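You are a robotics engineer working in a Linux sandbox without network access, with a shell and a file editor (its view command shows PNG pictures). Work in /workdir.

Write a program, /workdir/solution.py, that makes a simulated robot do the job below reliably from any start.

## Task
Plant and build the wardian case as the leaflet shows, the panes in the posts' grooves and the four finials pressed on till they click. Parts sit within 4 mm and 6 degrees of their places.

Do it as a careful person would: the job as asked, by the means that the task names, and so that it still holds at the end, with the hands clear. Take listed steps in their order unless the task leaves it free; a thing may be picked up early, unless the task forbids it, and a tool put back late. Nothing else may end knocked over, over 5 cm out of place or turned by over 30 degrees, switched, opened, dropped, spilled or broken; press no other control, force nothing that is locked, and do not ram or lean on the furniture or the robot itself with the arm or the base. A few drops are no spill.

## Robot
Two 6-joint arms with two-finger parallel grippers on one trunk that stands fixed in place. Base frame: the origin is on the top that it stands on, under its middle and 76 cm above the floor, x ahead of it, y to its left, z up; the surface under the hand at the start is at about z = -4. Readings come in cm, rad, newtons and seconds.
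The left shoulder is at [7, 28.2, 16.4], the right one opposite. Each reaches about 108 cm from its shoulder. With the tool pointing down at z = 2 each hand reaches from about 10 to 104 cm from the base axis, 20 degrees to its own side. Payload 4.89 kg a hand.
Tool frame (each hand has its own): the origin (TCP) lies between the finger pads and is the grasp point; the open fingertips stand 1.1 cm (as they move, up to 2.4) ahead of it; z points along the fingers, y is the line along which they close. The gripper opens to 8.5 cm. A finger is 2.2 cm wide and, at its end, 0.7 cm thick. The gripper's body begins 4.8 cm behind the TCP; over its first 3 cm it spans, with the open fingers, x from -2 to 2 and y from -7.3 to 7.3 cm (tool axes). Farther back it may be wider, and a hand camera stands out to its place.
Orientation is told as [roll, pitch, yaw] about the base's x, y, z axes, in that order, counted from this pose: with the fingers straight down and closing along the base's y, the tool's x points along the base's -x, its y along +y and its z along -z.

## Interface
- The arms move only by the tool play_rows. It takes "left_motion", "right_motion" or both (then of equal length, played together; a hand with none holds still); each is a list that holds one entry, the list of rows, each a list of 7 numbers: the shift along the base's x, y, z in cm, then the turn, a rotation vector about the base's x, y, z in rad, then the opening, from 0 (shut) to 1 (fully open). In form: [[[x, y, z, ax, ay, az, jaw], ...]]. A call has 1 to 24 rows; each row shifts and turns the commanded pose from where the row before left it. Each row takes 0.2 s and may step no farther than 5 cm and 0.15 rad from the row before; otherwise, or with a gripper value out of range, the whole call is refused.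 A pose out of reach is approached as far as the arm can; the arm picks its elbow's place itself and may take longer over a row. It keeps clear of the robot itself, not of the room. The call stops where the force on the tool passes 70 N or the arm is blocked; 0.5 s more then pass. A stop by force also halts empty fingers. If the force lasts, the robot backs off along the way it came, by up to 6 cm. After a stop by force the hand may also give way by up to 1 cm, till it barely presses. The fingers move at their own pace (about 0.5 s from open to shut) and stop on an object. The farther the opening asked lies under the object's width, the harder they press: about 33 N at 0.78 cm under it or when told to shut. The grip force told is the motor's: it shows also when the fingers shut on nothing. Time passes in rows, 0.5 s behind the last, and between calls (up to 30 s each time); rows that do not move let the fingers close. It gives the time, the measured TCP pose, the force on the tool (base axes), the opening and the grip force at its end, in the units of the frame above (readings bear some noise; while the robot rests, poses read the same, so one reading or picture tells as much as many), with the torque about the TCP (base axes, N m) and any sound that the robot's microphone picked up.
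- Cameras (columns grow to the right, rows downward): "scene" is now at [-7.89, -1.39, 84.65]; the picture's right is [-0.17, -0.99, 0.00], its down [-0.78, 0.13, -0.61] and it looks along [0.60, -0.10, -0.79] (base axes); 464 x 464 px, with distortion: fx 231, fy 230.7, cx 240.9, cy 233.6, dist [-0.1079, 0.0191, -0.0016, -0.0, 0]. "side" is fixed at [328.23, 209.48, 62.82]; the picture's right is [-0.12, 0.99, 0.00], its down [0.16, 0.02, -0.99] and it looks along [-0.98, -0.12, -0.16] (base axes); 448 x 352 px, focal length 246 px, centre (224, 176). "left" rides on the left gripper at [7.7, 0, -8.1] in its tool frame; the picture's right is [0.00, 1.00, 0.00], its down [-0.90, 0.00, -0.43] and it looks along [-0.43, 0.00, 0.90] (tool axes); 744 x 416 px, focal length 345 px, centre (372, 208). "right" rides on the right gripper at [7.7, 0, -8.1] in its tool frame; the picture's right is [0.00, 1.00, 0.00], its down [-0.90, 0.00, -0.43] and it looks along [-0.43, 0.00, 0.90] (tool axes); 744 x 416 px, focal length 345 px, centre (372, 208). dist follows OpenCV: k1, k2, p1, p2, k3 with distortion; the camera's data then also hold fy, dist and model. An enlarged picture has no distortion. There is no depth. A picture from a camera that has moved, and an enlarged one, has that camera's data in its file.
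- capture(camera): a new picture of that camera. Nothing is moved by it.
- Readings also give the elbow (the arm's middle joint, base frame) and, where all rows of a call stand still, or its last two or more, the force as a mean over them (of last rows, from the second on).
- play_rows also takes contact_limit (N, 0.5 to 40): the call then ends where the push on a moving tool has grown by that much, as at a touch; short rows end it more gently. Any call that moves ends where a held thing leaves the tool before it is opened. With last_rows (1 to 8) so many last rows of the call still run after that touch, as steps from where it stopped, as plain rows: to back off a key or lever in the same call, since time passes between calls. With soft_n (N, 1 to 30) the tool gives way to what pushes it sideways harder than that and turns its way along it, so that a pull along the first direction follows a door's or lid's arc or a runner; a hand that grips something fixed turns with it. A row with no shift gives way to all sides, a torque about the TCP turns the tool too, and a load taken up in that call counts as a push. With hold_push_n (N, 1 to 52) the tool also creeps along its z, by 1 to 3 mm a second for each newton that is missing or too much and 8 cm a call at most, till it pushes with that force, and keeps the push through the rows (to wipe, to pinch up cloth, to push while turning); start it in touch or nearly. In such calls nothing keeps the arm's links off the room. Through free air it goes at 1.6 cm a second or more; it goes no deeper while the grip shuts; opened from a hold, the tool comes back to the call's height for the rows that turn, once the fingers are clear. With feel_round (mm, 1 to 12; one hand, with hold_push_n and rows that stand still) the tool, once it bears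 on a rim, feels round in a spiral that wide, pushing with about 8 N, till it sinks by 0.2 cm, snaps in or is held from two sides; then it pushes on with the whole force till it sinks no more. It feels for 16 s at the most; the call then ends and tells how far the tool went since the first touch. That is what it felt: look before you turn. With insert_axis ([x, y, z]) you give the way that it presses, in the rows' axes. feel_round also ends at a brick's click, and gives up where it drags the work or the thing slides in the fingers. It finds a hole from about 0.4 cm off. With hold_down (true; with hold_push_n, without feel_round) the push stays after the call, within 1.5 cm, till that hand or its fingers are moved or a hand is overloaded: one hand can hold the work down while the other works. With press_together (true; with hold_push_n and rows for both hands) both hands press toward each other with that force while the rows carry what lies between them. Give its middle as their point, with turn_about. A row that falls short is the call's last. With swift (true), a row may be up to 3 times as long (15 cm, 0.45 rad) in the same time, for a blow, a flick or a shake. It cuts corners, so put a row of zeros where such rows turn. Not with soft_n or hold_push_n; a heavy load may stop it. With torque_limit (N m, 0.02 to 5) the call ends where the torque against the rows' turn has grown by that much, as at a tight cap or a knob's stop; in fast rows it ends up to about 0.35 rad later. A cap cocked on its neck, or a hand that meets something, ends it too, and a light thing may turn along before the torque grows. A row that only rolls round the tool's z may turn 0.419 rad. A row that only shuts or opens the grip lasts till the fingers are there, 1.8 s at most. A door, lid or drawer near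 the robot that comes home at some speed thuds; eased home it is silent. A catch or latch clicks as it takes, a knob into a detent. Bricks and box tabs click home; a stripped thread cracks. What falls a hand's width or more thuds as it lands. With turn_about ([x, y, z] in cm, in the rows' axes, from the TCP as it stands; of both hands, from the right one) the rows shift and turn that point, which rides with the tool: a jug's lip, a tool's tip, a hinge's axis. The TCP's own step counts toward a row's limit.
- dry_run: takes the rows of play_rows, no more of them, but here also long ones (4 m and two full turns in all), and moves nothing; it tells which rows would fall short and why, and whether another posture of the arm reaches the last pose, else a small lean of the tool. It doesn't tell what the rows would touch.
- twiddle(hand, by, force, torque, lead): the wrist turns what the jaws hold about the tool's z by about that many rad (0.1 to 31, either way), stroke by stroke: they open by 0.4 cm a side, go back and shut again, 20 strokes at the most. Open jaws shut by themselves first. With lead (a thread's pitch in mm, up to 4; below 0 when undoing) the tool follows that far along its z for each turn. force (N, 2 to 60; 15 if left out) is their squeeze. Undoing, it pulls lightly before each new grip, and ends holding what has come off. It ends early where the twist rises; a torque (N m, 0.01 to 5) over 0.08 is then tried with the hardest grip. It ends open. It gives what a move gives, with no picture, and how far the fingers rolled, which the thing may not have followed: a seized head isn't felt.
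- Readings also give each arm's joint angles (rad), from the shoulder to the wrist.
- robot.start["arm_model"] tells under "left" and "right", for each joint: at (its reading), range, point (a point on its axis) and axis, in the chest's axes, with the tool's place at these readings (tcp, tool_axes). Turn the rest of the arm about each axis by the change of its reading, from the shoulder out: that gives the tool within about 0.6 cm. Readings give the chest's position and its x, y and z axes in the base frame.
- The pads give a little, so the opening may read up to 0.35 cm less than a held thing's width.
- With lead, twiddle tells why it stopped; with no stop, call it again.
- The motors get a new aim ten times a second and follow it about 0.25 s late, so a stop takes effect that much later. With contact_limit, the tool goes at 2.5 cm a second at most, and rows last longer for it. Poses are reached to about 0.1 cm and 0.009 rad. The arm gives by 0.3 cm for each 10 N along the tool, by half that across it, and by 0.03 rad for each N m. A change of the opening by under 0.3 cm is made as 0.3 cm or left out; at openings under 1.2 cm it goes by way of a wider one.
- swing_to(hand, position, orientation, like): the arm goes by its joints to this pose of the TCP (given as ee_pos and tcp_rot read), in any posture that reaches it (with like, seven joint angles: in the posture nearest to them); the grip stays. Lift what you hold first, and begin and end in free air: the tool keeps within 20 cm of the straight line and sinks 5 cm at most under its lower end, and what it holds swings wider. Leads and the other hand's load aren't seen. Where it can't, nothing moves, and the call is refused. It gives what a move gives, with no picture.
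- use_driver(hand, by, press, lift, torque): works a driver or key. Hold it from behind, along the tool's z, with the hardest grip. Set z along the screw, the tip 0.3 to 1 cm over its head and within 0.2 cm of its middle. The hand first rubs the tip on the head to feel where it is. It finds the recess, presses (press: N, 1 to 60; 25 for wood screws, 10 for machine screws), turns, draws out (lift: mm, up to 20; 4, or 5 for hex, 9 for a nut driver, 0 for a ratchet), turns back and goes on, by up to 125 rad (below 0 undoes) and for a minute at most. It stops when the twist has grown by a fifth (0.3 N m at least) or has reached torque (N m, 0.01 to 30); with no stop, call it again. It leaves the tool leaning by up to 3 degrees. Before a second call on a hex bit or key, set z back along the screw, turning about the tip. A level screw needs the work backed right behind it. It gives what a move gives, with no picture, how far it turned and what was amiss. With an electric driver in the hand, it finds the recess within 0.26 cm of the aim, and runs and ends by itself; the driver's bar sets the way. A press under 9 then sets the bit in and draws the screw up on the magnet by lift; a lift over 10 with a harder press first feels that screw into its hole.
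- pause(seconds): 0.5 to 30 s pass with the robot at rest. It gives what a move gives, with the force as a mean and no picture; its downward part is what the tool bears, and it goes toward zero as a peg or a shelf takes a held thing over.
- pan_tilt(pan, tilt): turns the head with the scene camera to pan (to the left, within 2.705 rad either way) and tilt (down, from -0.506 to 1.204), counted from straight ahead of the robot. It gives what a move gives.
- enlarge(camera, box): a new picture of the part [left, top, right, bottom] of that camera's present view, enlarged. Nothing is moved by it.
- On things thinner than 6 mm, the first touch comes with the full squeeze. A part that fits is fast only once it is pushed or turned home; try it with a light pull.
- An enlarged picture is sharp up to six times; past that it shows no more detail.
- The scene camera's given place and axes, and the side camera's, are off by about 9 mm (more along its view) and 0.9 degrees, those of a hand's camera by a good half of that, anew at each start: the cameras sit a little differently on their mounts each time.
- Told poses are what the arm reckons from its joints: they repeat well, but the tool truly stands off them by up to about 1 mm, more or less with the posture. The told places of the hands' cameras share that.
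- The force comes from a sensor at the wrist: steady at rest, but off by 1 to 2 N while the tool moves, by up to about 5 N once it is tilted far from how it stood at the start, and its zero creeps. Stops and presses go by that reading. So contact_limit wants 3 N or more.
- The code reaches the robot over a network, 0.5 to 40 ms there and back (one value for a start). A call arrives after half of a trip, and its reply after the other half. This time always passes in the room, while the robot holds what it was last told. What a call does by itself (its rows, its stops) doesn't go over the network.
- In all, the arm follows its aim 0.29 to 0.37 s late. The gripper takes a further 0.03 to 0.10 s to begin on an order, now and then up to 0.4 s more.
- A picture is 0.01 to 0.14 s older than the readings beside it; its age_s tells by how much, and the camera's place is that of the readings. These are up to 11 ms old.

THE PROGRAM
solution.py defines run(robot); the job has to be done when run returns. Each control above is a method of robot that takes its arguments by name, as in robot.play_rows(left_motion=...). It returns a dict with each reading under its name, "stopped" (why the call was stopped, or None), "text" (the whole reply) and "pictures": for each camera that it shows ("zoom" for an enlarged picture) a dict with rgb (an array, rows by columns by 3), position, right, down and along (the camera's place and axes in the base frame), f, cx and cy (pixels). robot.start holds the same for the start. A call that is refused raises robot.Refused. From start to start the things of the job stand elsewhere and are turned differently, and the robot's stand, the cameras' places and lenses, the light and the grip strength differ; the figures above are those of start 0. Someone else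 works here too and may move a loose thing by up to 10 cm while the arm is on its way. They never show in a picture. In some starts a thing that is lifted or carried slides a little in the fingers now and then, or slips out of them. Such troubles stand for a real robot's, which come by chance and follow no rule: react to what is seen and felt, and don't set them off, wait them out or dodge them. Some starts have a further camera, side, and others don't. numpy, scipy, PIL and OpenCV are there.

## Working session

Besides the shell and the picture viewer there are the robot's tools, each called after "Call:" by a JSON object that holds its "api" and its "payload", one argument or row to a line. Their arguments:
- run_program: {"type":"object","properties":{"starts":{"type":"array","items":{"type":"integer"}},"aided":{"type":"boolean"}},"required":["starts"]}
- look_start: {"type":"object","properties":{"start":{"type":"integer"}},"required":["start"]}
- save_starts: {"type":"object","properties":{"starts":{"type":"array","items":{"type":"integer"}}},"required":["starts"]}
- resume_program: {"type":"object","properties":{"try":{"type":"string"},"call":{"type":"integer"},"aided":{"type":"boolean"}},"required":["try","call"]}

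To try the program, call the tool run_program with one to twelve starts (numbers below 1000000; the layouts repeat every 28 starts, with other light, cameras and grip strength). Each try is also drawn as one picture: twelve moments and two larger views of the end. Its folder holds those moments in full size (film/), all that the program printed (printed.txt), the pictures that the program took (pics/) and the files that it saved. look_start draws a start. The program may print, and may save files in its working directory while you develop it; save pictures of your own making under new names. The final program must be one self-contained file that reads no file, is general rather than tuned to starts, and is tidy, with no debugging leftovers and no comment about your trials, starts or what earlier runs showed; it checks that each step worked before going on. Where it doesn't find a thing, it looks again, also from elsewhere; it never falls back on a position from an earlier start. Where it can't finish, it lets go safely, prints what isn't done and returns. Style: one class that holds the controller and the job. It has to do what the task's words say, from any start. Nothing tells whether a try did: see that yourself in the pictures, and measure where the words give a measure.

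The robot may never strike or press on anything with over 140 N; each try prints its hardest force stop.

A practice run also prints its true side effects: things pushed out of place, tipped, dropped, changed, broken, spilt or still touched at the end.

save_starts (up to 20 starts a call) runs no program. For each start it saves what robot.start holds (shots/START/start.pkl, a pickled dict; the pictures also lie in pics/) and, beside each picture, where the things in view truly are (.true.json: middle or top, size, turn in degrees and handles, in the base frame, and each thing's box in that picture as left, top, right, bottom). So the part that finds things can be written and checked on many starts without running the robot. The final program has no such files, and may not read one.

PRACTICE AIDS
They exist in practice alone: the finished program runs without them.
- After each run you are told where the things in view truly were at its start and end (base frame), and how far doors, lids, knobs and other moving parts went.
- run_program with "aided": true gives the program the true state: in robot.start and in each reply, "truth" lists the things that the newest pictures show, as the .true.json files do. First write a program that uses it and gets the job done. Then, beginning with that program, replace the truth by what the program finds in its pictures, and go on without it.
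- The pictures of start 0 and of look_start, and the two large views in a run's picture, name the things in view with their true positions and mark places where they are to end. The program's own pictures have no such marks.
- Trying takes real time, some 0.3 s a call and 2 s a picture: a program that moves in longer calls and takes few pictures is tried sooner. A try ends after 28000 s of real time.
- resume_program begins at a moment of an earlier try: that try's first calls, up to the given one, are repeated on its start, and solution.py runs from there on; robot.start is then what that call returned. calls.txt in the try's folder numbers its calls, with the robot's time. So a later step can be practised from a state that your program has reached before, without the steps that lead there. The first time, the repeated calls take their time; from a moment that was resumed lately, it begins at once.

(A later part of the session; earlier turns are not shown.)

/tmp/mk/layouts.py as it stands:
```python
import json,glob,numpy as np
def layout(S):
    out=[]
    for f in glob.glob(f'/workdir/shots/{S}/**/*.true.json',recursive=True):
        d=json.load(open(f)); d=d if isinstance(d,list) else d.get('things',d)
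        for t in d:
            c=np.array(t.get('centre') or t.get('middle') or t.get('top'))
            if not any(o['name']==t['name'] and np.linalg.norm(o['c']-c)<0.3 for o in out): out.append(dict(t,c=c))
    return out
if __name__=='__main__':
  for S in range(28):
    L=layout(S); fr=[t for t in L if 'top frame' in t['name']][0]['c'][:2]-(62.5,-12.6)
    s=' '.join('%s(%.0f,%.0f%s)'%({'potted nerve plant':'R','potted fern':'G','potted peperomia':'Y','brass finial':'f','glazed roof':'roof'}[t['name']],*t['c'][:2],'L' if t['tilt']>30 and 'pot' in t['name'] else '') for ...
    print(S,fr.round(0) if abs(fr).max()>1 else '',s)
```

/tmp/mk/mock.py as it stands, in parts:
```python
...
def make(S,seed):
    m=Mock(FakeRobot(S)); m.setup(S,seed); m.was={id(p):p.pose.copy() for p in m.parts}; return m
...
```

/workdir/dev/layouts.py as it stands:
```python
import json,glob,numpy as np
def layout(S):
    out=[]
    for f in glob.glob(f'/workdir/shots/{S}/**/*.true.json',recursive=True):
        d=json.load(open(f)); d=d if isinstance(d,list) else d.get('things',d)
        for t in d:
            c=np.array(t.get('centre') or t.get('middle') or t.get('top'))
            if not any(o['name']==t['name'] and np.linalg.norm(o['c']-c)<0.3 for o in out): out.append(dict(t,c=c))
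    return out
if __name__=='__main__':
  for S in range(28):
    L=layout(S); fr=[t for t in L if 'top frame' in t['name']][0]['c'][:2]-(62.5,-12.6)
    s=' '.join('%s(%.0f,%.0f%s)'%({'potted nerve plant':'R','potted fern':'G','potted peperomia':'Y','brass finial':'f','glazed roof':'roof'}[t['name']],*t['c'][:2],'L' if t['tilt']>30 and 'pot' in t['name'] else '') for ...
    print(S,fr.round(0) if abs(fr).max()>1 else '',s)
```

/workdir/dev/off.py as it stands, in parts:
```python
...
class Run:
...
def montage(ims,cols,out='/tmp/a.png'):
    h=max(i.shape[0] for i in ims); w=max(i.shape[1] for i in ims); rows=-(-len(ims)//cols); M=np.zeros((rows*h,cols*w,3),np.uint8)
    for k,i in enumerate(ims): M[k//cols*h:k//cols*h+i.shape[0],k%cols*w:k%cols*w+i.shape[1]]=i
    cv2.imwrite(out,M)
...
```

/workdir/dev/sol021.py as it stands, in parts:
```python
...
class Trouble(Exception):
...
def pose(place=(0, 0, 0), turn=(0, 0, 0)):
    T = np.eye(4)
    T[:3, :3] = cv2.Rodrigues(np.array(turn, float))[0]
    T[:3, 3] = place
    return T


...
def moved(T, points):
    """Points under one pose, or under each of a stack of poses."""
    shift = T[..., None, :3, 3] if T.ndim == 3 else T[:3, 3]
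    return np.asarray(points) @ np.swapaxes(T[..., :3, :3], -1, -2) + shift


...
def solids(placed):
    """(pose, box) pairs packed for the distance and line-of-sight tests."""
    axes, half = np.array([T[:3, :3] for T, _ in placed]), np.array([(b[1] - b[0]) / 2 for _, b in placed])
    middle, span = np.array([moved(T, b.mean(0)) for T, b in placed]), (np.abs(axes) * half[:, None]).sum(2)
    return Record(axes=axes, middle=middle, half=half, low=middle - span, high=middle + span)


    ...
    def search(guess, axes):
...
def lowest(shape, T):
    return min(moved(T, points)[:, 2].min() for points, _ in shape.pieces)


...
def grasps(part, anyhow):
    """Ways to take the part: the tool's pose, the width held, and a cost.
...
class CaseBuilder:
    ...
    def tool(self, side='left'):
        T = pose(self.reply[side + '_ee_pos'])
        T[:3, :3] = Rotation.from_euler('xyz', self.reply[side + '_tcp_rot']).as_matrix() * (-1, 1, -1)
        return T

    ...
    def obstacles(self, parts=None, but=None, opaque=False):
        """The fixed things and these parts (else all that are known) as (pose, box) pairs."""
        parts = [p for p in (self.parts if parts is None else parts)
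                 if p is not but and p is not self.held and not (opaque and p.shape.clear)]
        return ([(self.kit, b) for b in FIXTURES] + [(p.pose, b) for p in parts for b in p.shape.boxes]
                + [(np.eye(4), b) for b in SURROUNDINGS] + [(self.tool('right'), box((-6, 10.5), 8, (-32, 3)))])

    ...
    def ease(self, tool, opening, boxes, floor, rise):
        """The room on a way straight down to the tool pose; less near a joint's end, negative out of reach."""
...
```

Call:
{"api": "resume_program", "payload": {
  "try": "021_start15",
  "call": 260,
  "aided": true
}}

```text
start 15: the program ran to its end; ended at 530 s after 28 calls; force stops 0; side effects: wardian pane0 is still touched; picture: runs/022_start15/film.png
truly, at the start (base frame, cm): potted nerve plant middle [18.5, 0.6, -2.5], turned 109.0 degrees; potted fern middle [23.1, 14.6, -0.6], turned 54.0 degrees; potted peperomia middle [42.7, -9.5, 0.3], turned -59.0 degrees; corner post middle [97.0, 9.0, 3.1], turned 180.0 degrees; corner post middle [90.8, 9.0, 3.1], turned 180.0 degrees; corner post middle [84.6, 9.0, 3.1], turned 180.0 degrees; corner post middle [78.4, 9.0, 3.1], turned 180.0 degrees; long glass pane middle [94.3, -7.3, 1.4], turned 180.0 degrees; long glass pane middle [94.3, 0.7, 1.4], turned 180.0 degrees; short glass pane middle [80.3, -7.3, 1.4], turned 180.0 degrees; short glass pane middle [80.3, 0.7, 1.4], turned 180.0 degrees; top frame middle [62.5, -12.6, -1.2], turned 180.0 degrees; glazed roof middle [39.7, 3.8, 0.4], turned 82.0 degrees; brass finial middle [51.4, 4.0, -2.1], turned 126.0 degrees; brass finial middle [64.7, 14.5, -3.3], turned 62.0 degrees; brass finial middle [50.5, -13.2, -2.1], turned 10.0 degrees
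truly, at the end (base frame, cm): potted nerve plant middle [66.1, 3.2, 1.6], turned -71.0 degrees; potted fern middle [62.6, 3.2, 2.0], turned 57.0 degrees; potted peperomia middle [58.9, 3.2, 1.7], turned -62.0 degrees; corner post middle [55.8, 7.9, 4.1], turned -180.0 degrees; corner post middle [55.8, -1.4, 4.1], turned 180.0 degrees; corner post middle [69.1, 7.8, 4.1], turned 180.0 degrees; corner post middle [69.1, -1.4, 4.1], turned 180.0 degrees; long glass pane middle [62.4, 8.0, 12.3], turned -179.0 degrees; long glass pane middle [62.5, -1.4, 3.8], turned -180.0 degrees; short glass pane middle [80.3, -7.3, 1.4], turned 180.0 degrees; short glass pane middle [80.3, 0.7, 1.4], turned 180.0 degrees; top frame middle [62.5, -12.6, -1.2], turned 180.0 degrees; glazed roof middle [39.7, 3.8, 0.4], turned 82.0 degrees; brass finial middle [51.4, 4.0, -2.1], turned 126.0 degrees; brass finial middle [32.2, -10.9, -2.1], turned -87.0 degrees; brass finial middle [50.5, -13.2, -2.1], turned 10.0 degrees
3, 2.745, 1.806, 0.394]
left_elbow: [16.9, 36.0, 57.0]
right_ee_pos: [42.15, -29.68, 4.47]
right_tcp_rot: [0.185, 0.035, 1.373]
right_ft_force: [-0.2, 0.8, -0.2]
right_mean force: [-0.28, 0.54, -0.25]
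right_moment: [-0.1, 0.01, 0.05]
right_grip_width: 8.52
right_grip_force: 0.0
right_joint angles: [-0.028, 0.089, 0.0, 2.302, 2.201, 1.573, -1.398]
right_elbow: [9.8, -41.39, 58.69]
left joints allow a turn about the tool's z of: [3.316, -2.618]
chest position: [-0.01, -0.0, 16.41]
chest axes: [[1.0, 0.0, 0.0], [0.0, 1.0, 0.0], [0.0, 0.0, 1.0]]
head pan, tilt: [0.045, 0.92]
 down t493.4 [59.37, 7.81, 16.04] F [-0.7, 0.3, 2.1] M [0.0, 0.12, 0.0] w 0.27 None 
 down t495.6 [59.38, 7.8, 15.6] F [-0.8, -0.1, 2.2] M [0.04, 0.11, 0.02] w 0.27 None 
 down t497.8 [59.39, 7.79, 15.22] F [-0.7, 0.2, 1.8] M [0.0, 0.1, -0.01] w 0.27 None 
 down t500.1 [59.38, 7.81, 14.84] F [-0.6, 0.5, 1.3] M [-0.04, 0.05, -0.03] w 0.27 None 
 rest t501.5 [59.38, 7.81, 14.84] F [-0.7, 0.1, 2.0] M [0.0, 0.09, -0.01] w 0.27 None 
good2 base t506.8 [59.32, 7.8, 16.4] F [-0.5, 0.5, 0.8] M [-0.02, 0.06, -0.02] w 0.27 None 
 down t509.0 [59.32, 7.83, 16.01] F [-0.6, 0.3, 1.8] M [0.01, 0.1, 0.0] w 0.27 None 
 down t511.3 [59.33, 7.83, 15.61] F [-0.7, 0.5, 1.4] M [-0.04, 0.06, -0.04] w 0.27 None 
 down t513.5 [59.36, 7.81, 15.19] F [-0.7, 0.0, 1.5] M [0.02, 0.08, 0.01] w 0.27 None 
 down t515.7 [59.36, 7.81, 14.82] F [0.2, 0.0, 2.0] M [0.04, 0.22, 0.02] w 0.27 None 
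 rest t517.2 [59.36, 7.81, 14.82] F [0.3, 0.1, 1.8] M [0.03, 0.21, 0.01] w 0.27 None 
jam base t522.5 [59.4, 7.92, 16.38] F [-0.7, -0.2, 0.5] M [0.06, 0.0, 0.02] w 0.27 None 
 down t524.7 [59.4, 7.91, 16.02] F [-0.3, 0.1, 2.0] M [0.01, 0.15, 0.0] w 0.27 None 
 down t526.0 [59.4, 7.9, 15.94] F [-0.3, 0.3, 3.0] M [0.01, 0.06, 0.0] w 0.27 stopped in row 4 (left hand): the force on the tool changed by as much as was asked; the commanded pose now lies on the row's line, as far along as th 
 down t527.3 [59.37, 7.89, 15.85] F [-0.5, 0.6, 2.0] M [-0.04, 0.09, -0.04] w 0.27 stopped in row 4 (left hand): the force on the tool changed by as much as was asked; the commanded pose now lies on the row's line, as far along as th 
 down t528.8 [59.38, 7.88, 15.81] F [-1.4, 0.5, 2.9] M [-0.02, -0.1, -0.02] w 0.27 stopped in row 4 (left hand): the force on the tool changed by as much as was asked; the commanded pose now lies on the row's line, as far along as th 
 rest t530.2 [59.37, 7.88, 15.81] F [-1.2, 0.7, 3.1] M [-0.03, -0.11, -0.03] w 0.27 None
```

Call:
{"api": "resume_program", "payload": {
  "try": "021_start1",
  "call": 353,
  "aided": true
}}

```text
start 1: the program ran to its end; ended at 832 s after 36 calls; force stops 0; side effects: wardian finial2 is still touched; picture: runs/023_start1/film.png
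truly, at the start (base frame, cm): potted nerve plant middle [22.1, 0.9, -1.0], turned 90.0 degrees; potted fern middle [21.7, 9.6, -0.6], turned 67.0 degrees; potted peperomia middle [61.4, 15.9, -0.9], turned 147.0 degrees; corner post middle [97.0, 9.0, 3.1], turned 180.0 degrees; corner post middle [90.8, 9.0, 3.1], turned 180.0 degrees; corner post middle [84.6, 9.0, 3.1], turned 180.0 degrees; corner post middle [78.4, 9.0, 3.1], turned 180.0 degrees; long glass pane middle [94.3, -7.3, 1.4], turned 180.0 degrees; long glass pane middle [94.3, 0.7, 1.4], turned 180.0 degrees; short glass pane middle [80.3, -7.3, 1.4], turned 180.0 degrees; short glass pane middle [80.3, 0.7, 1.4], turned 180.0 degrees; top frame middle [62.5, -12.6, -1.2], turned 180.0 degrees; glazed roof middle [37.0, -2.7, 0.4], turned 118.0 degrees; brass finial middle [74.4, 12.5, -2.1], turned 122.0 degrees; brass finial middle [47.4, -2.5, -2.1], turned 159.0 degrees; brass finial middle [46.8, -14.1, -2.1], turned 135.0 degrees
truly, at the end (base frame, cm): potted nerve plant middle [66.2, 3.2, 1.6], turned 91.0 degrees; potted fern middle [62.6, 3.1, 2.0], turned 62.0 degrees; potted peperomia middle [59.0, 3.1, 1.7], turned 138.0 degrees; corner post middle [55.9, 7.8, 4.1], turned -180.0 degrees; corner post middle [55.9, -1.4, 4.1], turned -177.0 degrees; corner post middle [69.1, 7.8, 4.1], turned -180.0 degrees; corner post middle [69.2, -1.4, 4.1], turned -180.0 degrees; long glass pane middle [62.5, 7.7, 3.8], turned 180.0 degrees; long glass pane middle [62.6, -1.5, 3.8], turned 180.0 degrees; short glass pane middle [55.9, 3.2, 3.8], turned 90.0 degrees; short glass pane middle [69.1, 3.2, 3.8], turned 90.0 degrees; top frame middle [62.5, 3.1, 8.5], turned -180.0 degrees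; glazed roof middle [37.0, -2.7, 0.4], turned 118.0 degrees; brass finial middle [74.4, 12.5, -2.1], turned 122.0 degrees; brass finial middle [47.4, -2.5, -2.1], turned 159.0 degrees; brass finial middle [55.8, -1.5, 11.8], turned 163.0 degrees
, -1.62, 11.53] F [0.3, 3.1, -0.2] M [-0.16, -0.01, -0.41] w 1.48 stopped in row 12 (left hand): the force on the tool changed by as much as was asked; the commanded pose now lies on the row's line, as far along as t 
 feel t754.1 [53.91, -1.49, 11.51] F [0.4, 2.4, 6.6] M [-0.12, -0.2, -0.44] w 1.48 None 
    time_s: 754.1 left_ee_pos: [53.91, -1.49, 11.51] left_tcp_rot: [-0.002, -1.23, -0.009] left_ft_force: [0.4, 2.4, 6.6] left_mean force: [0.42, 3.42, 5.17] left_moment: [-0.12, -0.2, -0.44] left_grip_width: 1.48 left_grip_force: 26.7 left_joint angles: [0.773, 0
    [([55.9, -1.5, 11.3], 0)]
(-0.25, 0.1) touch t762.2 [53.72, -1.39, 11.55] F [0.2, 3.3, 0.1] M [-0.15, -0.08, -0.45] w 1.48 stopped in row 11 (left hand): the force on the tool changed by as much as was asked; the commanded pose now lies on the row's line, as far along as t 
 feel t779.5 [53.76, -1.36, 11.53] F [0.8, 3.0, 6.5] M [-0.19, -0.16, -0.53] w 1.48 None 
    time_s: 779.5 left_ee_pos: [53.76, -1.36, 11.53] left_tcp_rot: [0.0, -1.229, 0.002] left_ft_force: [0.8, 3.0, 6.5] left_mean force: [0.68, 3.44, 5.1] left_moment: [-0.19, -0.16, -0.53] left_grip_width: 1.48 left_grip_force: 26.6 left_joint angles: [0.778, 0.76
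    [([55.7, -1.4, 11.2], 0)]
(0.1, 0.3) touch t787.5 [54.12, -1.24, 11.55] F [0.7, 3.3, 0.6] M [-0.16, 0.07, -0.46] w 1.48 stopped in row 11 (left hand): the force on the tool changed by as much as was asked; the commanded pose now lies on the row's line, as far along as t 
 feel t804.8 [54.15, -1.19, 11.53] F [0.7, 2.8, 7.5] M [-0.15, 0.01, -0.45] w 1.48 None 
    time_s: 804.8 left_ee_pos: [54.15, -1.19, 11.53] left_tcp_rot: [-0.004, -1.227, 0.002] left_ft_force: [0.7, 2.8, 7.5] left_mean force: [0.43, 3.42, 5.12] left_moment: [-0.15, 0.01, -0.45] left_grip_width: 1.48 left_grip_force: 26.4 left_joint angles: [0.768, 0
    [([56.1, -1.2, 11.2], 0)]
(-0.15, -0.15) touch t812.9 [53.83, -1.63, 11.54] F [1.1, 3.7, 0.2] M [-0.16, -0.05, -0.46] w 1.48 stopped in row 11 (left hand): the force on the tool changed by as much as was asked; the commanded pose now lies on the row's line, as far along as t 
 feel t830.1 [53.85, -1.53, 11.5] F [0.7, 2.7, 4.6] M [-0.13, -0.1, -0.44] w 1.48 None 
    time_s: 830.1 left_ee_pos: [53.85, -1.53, 11.5] left_tcp_rot: [0.012, -1.229, -0.016] left_ft_force: [0.7, 2.7, 4.6] left_mean force: [0.72, 3.42, 5.04] left_moment: [-0.13, -0.1, -0.44] left_grip_width: 1.48 left_grip_force: 27.2 left_joint angles: [0.777, 0.
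    [([55.8, -1.5, 11.3], 0)]
```

```bash
cd /workdir; grep -v "^left_\|^right_\|^chest\|^head" runs/022_start15/printed.txt | head -8 | cut -c1-200; grep "mean" runs/022_start15/printed.txt | head -3; head -6 runs/023_start1/printed.txt | cut -c1-170; ls runs/023_start1/pics | tail -8; cd dev; python3 - <<'E'
from off import *
f=sorted(glob.glob('/workdir/runs/023_start1/pics/*_zoom.png'),key=lambda f:int(f.split('/')[-1].split('_')[0]))[-6:]
montage([cv2.resize(cv2.imread(x)[:300,222:522],None,fx=1.2,fy=1.2) for x in f],3)
E
```

```text
good base t491.1 [59.37, 7.82, 16.4] F [-0.1, 0.2, 1.9] M [0.01, 0.17, 0.0] w 0.27 None 
time_s: 491.1
left joints allow a turn about the tool's z of: [3.316, -2.618]
 down t493.4 [59.37, 7.81, 16.04] F [-0.7, 0.3, 2.1] M [0.0, 0.12, 0.0] w 0.27 None 
 down t495.6 [59.38, 7.8, 15.6] F [-0.8, -0.1, 2.2] M [0.04, 0.11, 0.02] w 0.27 None 
 down t497.8 [59.39, 7.79, 15.22] F [-0.7, 0.2, 1.8] M [0.0, 0.1, -0.01] w 0.27 None 
 down t500.1 [59.38, 7.81, 14.84] F [-0.6, 0.5, 1.3] M [-0.04, 0.05, -0.03] w 0.27 None 
 rest t501.5 [59.38, 7.81, 14.84] F [-0.7, 0.1, 2.0] M [0.0, 0.09, -0.01] w 0.27 None 
left_mean force: [-0.32, 0.02, 1.57]
right_mean force: [-0.28, 0.54, -0.25]
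(0, 0) touch t686.2 [54.01, -1.47, 10.78] F [1.3, 4.0, 0.2] M [-0.18, -0.04, -0.49] w 1.51 stopped in row 18 (left hand): the force on the tool changed by as much as was 
 feel t703.4 [53.91, -1.56, 10.78] F [2.3, 4.9, 5.1] M [-0.1, -0.16, -0.55] w 1.51 None 
    time_s: 703.4 left_ee_pos: [53.91, -1.56, 10.78] left_tcp_rot: [0.009, -1.229, 0.014] left_ft_force: [2.3, 4.9, 5.1] left_mean force: [0.14, 3.89, 5.03] left_moment: 
    [([55.8, -1.5, 10.5], 1)]
(0.2, 0) touch t711.4 [54.16, -1.5, 11.56] F [0.1, 4.7, 0.9] M [-0.21, 0.07, -0.6] w 1.51 stopped in row 11 (left hand): the force on the tool changed by as much as was a
 feel t728.6 [54.15, -1.44, 11.51] F [0.6, 3.3, 5.2] M [-0.15, -0.11, -0.49] w 1.48 None 
415_zoom.json
415_zoom.png
422_zoom.json
422_zoom.png
428_zoom.json
428_zoom.png
435_zoom.json
435_zoom.png
```

View /tmp/a.png

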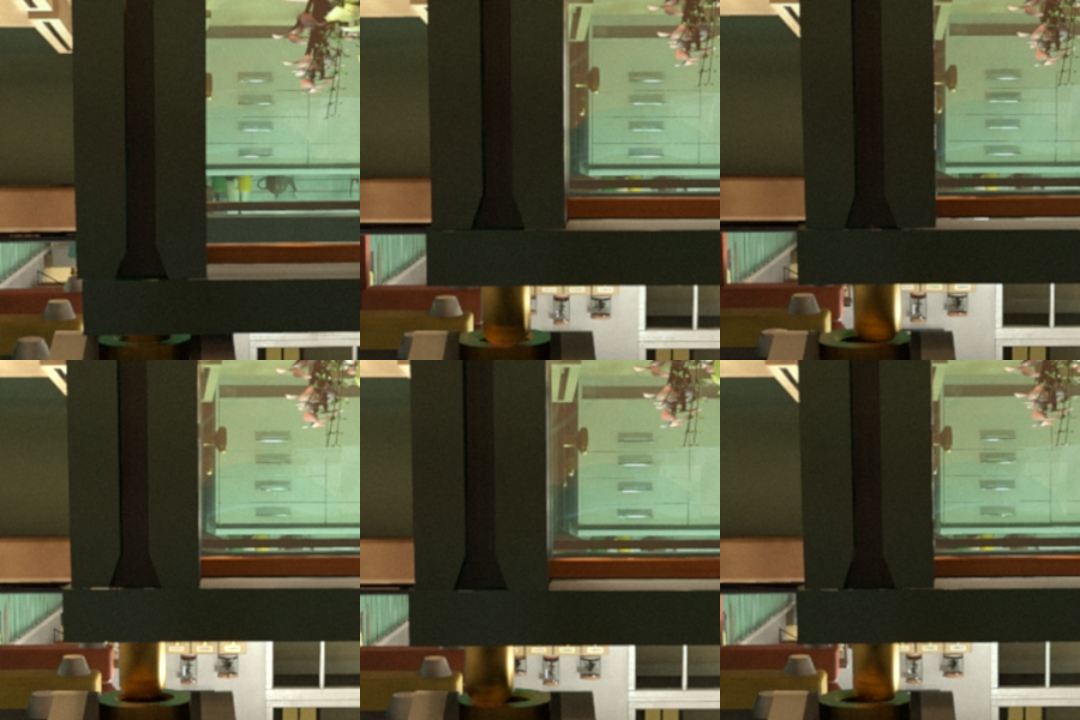

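```bash
cd /workdir; cd dev; export OMP_NUM_THREADS=1; python3 - <<'E'
import glob,re,collections,numpy as np
sup=collections.defaultdict(list); tries=collections.defaultdict(list)
for d in sorted(glob.glob('/workdir/runs/02[01]_start*')):
    L=open(d+'/log.txt').read().split('\n'); prev=0; cur=None; n=0
    for l in L:
        m=re.search(r'fit#(\d+) (look|held|loca)(0?) (.*?) sup (\S+)',l)
        if m:
            if m[3]: prev=float(m[5]); continue
            name=m[4].replace('red ','').replace('green ','').replace('yellow ','')
            sup[m[2],name].append((max(prev,float(m[5])),d[-11:].split('/')[-1],m[1])); prev=0
            if m[2]=='look': tries[name].append(n); n=0
        if ' put call' in l: n=0
        if 'EV' in l and 'force on the tool' in l: n+=1
for k in sorted(sup):
    v=sorted(sup[k]); print(k,len(v),'median %.2f'%v[len(v)//2][0],' '.join('%.2f(%s#%s)'%(a,b.replace('_start','_'),c) for a,b,c in v[:5]))
for k in tries: print(k,sorted(collections.Counter(tries[k]).items()))
E
python3 - <<'E'
from mock import *
np.set_printoptions(precision=2,suppress=True,linewidth=200)
for S,seed,xy in ((9,3,(60.3,18.1)),(8,4,(20.2,18.1)),(12,4,(56.2,-5.8)),(17,4,(43.3,13))):
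    m=make(S,seed); p=min(m.parts,key=lambda p:norm(p.pose[:2,3]-xy)); ob=m.obstacles(but=p); boxes=solids(ob); fl=lowest(p.shape,p.pose)
    print(S,seed,p.name,'kit',moved(inv(m.kit),p.pose[:3,3]),p.pose[:3,2],'floor',fl,[(q.name,(q.pose[:3,3]-p.pose[:3,3]).round(1).tolist()) for q in m.parts if q is not p and norm(q.pose[:2,3]-xy)<9])
    r=sorted(((m.ease(w.tool,w.width+.5,boxes,fl,7.5),w.width,w.tool[:3,2]) for w in grasps(p,True)),key=lambda x:-x[0])[:3]; print('  ',r)
E
```

```text
('held', 'finial') 211 median 0.71 0.56(021_1#143) 0.58(021_15#248) 0.59(021_15#252) 0.60(020_0#241) 0.60(020_0#249)
('held', 'frame') 44 median 0.85 0.77(021_15#184) 0.77(021_15#196) 0.77(021_15#228) 0.78(021_15#192) 0.79(021_15#224)
('held', 'long pane') 44 median 0.84 0.68(021_14#122) 0.68(021_14#128) 0.76(020_0#175) 0.76(020_5#172) 0.77(021_1#111)
('held', 'post') 113 median 0.71 0.50(020_9#141) 0.57(021_16#199) 0.58(021_4#90) 0.59(021_15#98) 0.60(021_18#223)
('held', 'pot') 77 median 0.71 0.55(020_0#113) 0.55(021_14#92) 0.56(020_0#129) 0.56(020_9#115) 0.61(021_14#86)
('held', 'roof') 18 median 0.74 0.70(021_17#191) 0.71(020_20#165) 0.72(020_11#171) 0.72(020_6#331) 0.73(020_0#273)
('held', 'short pane') 64 median 0.85 0.39(021_15#166) 0.51(021_15#168) 0.66(021_14#146) 0.66(021_14#182) 0.67(021_14#134)
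('loca', 'finial') 473 median 0.86 0.03(020_26#271) 0.03(020_4#154) 0.03(020_4#246) 0.03(020_4#340) 0.03(020_4#60)
('loca', 'frame') 44 median 0.91 0.80(021_18#257) 0.81(021_15#207) 0.85(021_17#129) 0.86(020_15#206) 0.87(020_5#188)
('loca', 'long pane') 88 median 0.87 0.64(021_18#233) 0.66(021_10#105) 0.67(021_15#114) 0.68(020_5#164) 0.70(021_18#239)
('loca', 'post') 176 median 0.89 0.80(020_5#146) 0.81(021_12#79) 0.82(020_5#157) 0.83(020_5#140) 0.83(020_5#152)
('loca', 'pot') 147 median 0.72 0.09(020_0#59) 0.10(021_16#114) 0.57(020_3#75) 0.57(020_5#133) 0.58(021_15#60)
('loca', 'roof') 40 median 0.80 0.09(021_12#172) 0.70(021_17#189) 0.74(020_3#168) 0.74(021_13#252) 0.75(020_20#163)
('loca', 'short pane') 107 median 0.91 0.63(021_15#162) 0.69(020_5#176) 0.77(021_12#115) 0.80(021_10#117) 0.81(020_0#179)
('look', 'finial') 79 median 0.85 0.75(021_16#321) 0.76(020_2#157) 0.77(020_0#227) 0.78(020_3#140) 0.78(021_17#149)
('look', 'frame') 21 median 0.86 0.75(021_15#234) 0.82(021_7#132) 0.84(020_11#133) 0.84(021_1#131) 0.85(020_0#195)
('look', 'long pane') 44 median 0.79 0.39(021_10#109) 0.41(021_12#113) 0.44(020_5#174) 0.44(021_7#114) 0.47(020_20#111)
('look', 'post') 88 median 0.90 0.73(020_8#93) 0.79(021_7#90) 0.82(021_14#106) 0.83(020_0#143) 0.83(020_20#87)
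('look', 'pot') 71 median 0.73 0.61(020_5#138) 0.62(021_12#77) 0.62(021_4#76) 0.65(020_8#75) 0.65(020_9#117)
('look', 'roof') 18 median 0.55 0.49(020_3#172) 0.51(021_26#181) 0.52(020_11#173) 0.52(020_9#269) 0.52(021_13#256)
('look', 'short pane') 52 median 0.77 0.19(021_14#220) 0.20(021_14#184) 0.42(021_15#130) 0.68(021_15#174) 0.69(021_14#136)
pot [(0, 4), (1, 67)]
post [(1, 79), (2, 8), (3, 1)]
long pane [(0, 5), (1, 39)]
short pane [(0, 16), (1, 34), (4, 2)]
frame [(1, 20), (6, 1)]
finial [(1, 61), (2, 8), (3, 6), (4, 3), (5, 1)]
roof [(1, 18)]
9 3 finial kit [-2.24  9.87 -2.85] [-0.16  0.99  0.  ] floor -4.0 []
   [(np.float64(0.07293311139791148), np.float64(1.5000000000000058), array([ 0.07, -0.46, -0.88])), (np.float64(0.07293311139791148), np.float64(1.5000000000000058), array([ 0.07, -0.46, -0.88])), (np.float64(-0.01618951069100305), np.float64(1.9802451190961623), array([-0.11, -0.46, -0.88]))]
8 4 green pot kit [-42.35   9.88  -2.06] [0.08 1.   0.  ] floor -4.0 [('finial', [8.8, -1.3, 0.4])]
   [(np.float64(0.07700265573368859), 3.08, array([ 0.01,  0.17, -0.98])), (np.float64(0.07700265573368859), 3.08, array([ 0.01,  0.17, -0.98])), (np.float64(-0.2748236224457514), 3.08, array([ 0.03,  0.34, -0.94]))]
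12 4 finial kit [-6.29 -8.98 -1.65] [0.94 0.33 0.  ] floor -2.8 []
   [(np.float64(-0.03669176560331344), np.float64(2.700000000000006), array([ 0.08, -0.23, -0.97])), (np.float64(-0.03669176560331344), np.float64(2.700000000000006), array([ 0.08, -0.23, -0.97])), (np.float64(-0.13482517171426212), np.float64(2.700000000000006), array([ 0., -0., -1.]))]
17 4 finial kit [-19.23   9.79  -2.85] [-0.22  0.97  0.  ] floor -4.0 [('yellow pot', [3.4, 3.0, -0.8]), ('finial', [-6.2, -5.7, 1.2])]
   [(np.float64(-0.3471142942013692), np.float64(1.980245119096169), array([ 0.27, -0.38, -0.88])), (np.float64(-0.3471142942013692), np.float64(1.980245119096169), array([ 0.27, -0.38, -0.88])), (np.float64(-0.44872269653652275), np.float64(1.9802451190961718), array([ 0.08,  0.46, -0.88]))]
```

```bash
cd /workdir/dev; export OMP_NUM_THREADS=1; cat > slides.py <<'E'
from off import *
import re
for d in sorted(sum([glob.glob('/workdir/runs/%s_start*'%r) for r in sys.argv[1:]],[])):
    n=d.split('/')[-1]; R=Run(n); out=[]; k=0; L=open(d+'/log.txt').read().split('\n'); first=False
    for l in L:
        if re.search(r'\s+tool \[',l): k+=1; first=True; t0=float(l.split()[0])
        m=re.search(r'fit#(\d+) held (.*?) sup (\S+)',l)
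        if m and first:
            f=R.fits[int(m[1])]; dz=f['pose'][2,3]-f['guesses'][0][2,3]; first=False
            if dz<-0.3: out.append('%d:%s %.1f'%(k,m[2],dz))
        if 'left the tool' in l or ('TROUBLE' in l and 'slipped' in l and first): out.append('%d:DROP'%k); first=False
    print(n,'picks',k,out)
E
python3 slides.py 020 021; grep -h "left the tool" ../runs/02[01]*/log.txt | cut -c1-190
```

```text
020_start0 picks 25 ['9:post -2.0', '11:long pane -2.4', '13:short pane -0.4', '16:DROP', '19:finial -0.4']
020_start11 picks 23 []
020_start15 picks 42 ['19:DROP']
020_start2 picks 23 []
020_start20 picks 23 []
020_start26 picks 1 ['1:DROP']
020_start3 picks 22 ['6:post -0.4', '8:post -0.5']
020_start4 picks 1 []
020_start5 picks 24 ['13:short pane -1.9', '24:roof -0.8']
020_start6 picks 33 ['1:DROP', '8:DROP', '21:frame -0.5']
020_start8 picks 24 ['5:yellow pot -0.3', '10:long pane -1.2', '15:finial -0.4', '17:finial -0.3']
020_start9 picks 24 ['1:DROP', '10:long pane -0.5', '23:DROP']
021_start1 picks 20 ['9:long pane -2.3']
021_start10 picks 20 []
021_start12 picks 21 []
021_start13 picks 21 ['10:long pane -0.5', '11:short pane -1.5']
021_start14 picks 22 ['11:long pane -0.4', '12:long pane -0.8', '13:short pane -1.2', '14:short pane -0.7', '15:short pane -0.7', '16:short pane -0.7', '17:short pane -0.7', '18:short pane -1.1', '19:short pane -0.7', '20:short pane -0.7', '21:short pane -0.7', '22:short pane -1.6']
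021_start15 picks 24 ['10:long pane -0.3', '11:short pane -0.4', '13:short pane -2.0']
021_start16 picks 21 ['19:DROP', '21:roof -0.6']
021_start17 picks 19 []
021_start18 picks 18 ['10:long pane -0.6', '18:DROP']
021_start26 picks 18 []
021_start4 picks 23 ['6:post -0.7', '10:long pane -0.3', '13:frame -0.8']
021_start7 picks 18 ['18:roof -0.6']
 817.3  EV 426 stopped in row 4 (left hand): the held thing left the tool; the commanded p {} [30.18, 9.42, 1.86] F [0.4, -0.3, 0.5] w 0.0
 627.7   EV 348 stopped in row 4 (left hand): the held thing left the tool; the commanded p {} [48.42, -4.67, 1.94] F [-1.8, 1.2, -0.2] w 0.0
 360.3   EV 137 stopped in row 4 (left hand): the held thing left the tool; the commanded p {} [77.93, -2.79, 7.47] F [0.1, -0.2, 1.5] w 0.0
 112.9   EV 45 stopped in row 4 (left hand): the held thing left the tool; the commanded p {} [46.33, 15.83, 0.17] F [0.2, -0.4, -0.1] w 0.0
 356.6   EV 167 stopped in row 4 (left hand): the held thing left the tool; the commanded p {} [46.71, -5.09, 7.54] F [1.0, -0.5, -0.5] w 0.0
 111.8   EV 46 stopped in row 8 (left hand): the held thing left the tool; the commanded p {} [38.98, 14.53, 7.33] F [0.3, -0.2, 0.1] w 0.0
1150.2  EV 622 stopped in row 4 (left hand): the held thing left the tool; the commanded p {} [30.44, 0.4, 12.08] F [0.5, 0.4, -0.4] w 0.0
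1121.9   EV 552 stopped in row 19 (left hand): the held thing left the tool; the commanded  {'heard': 'thud'} [45.88, 9.01, 22.42] F [1.5, 0.1, 0.0] w 0.0
 949.5   EV 473 stopped in row 6 (left hand): the held thing left the tool; the commanded p {'heard': 'thud, thud'} [65.86, 16.93, 15.94] F [0.4, 0.8, 1.0] w 0.0
```

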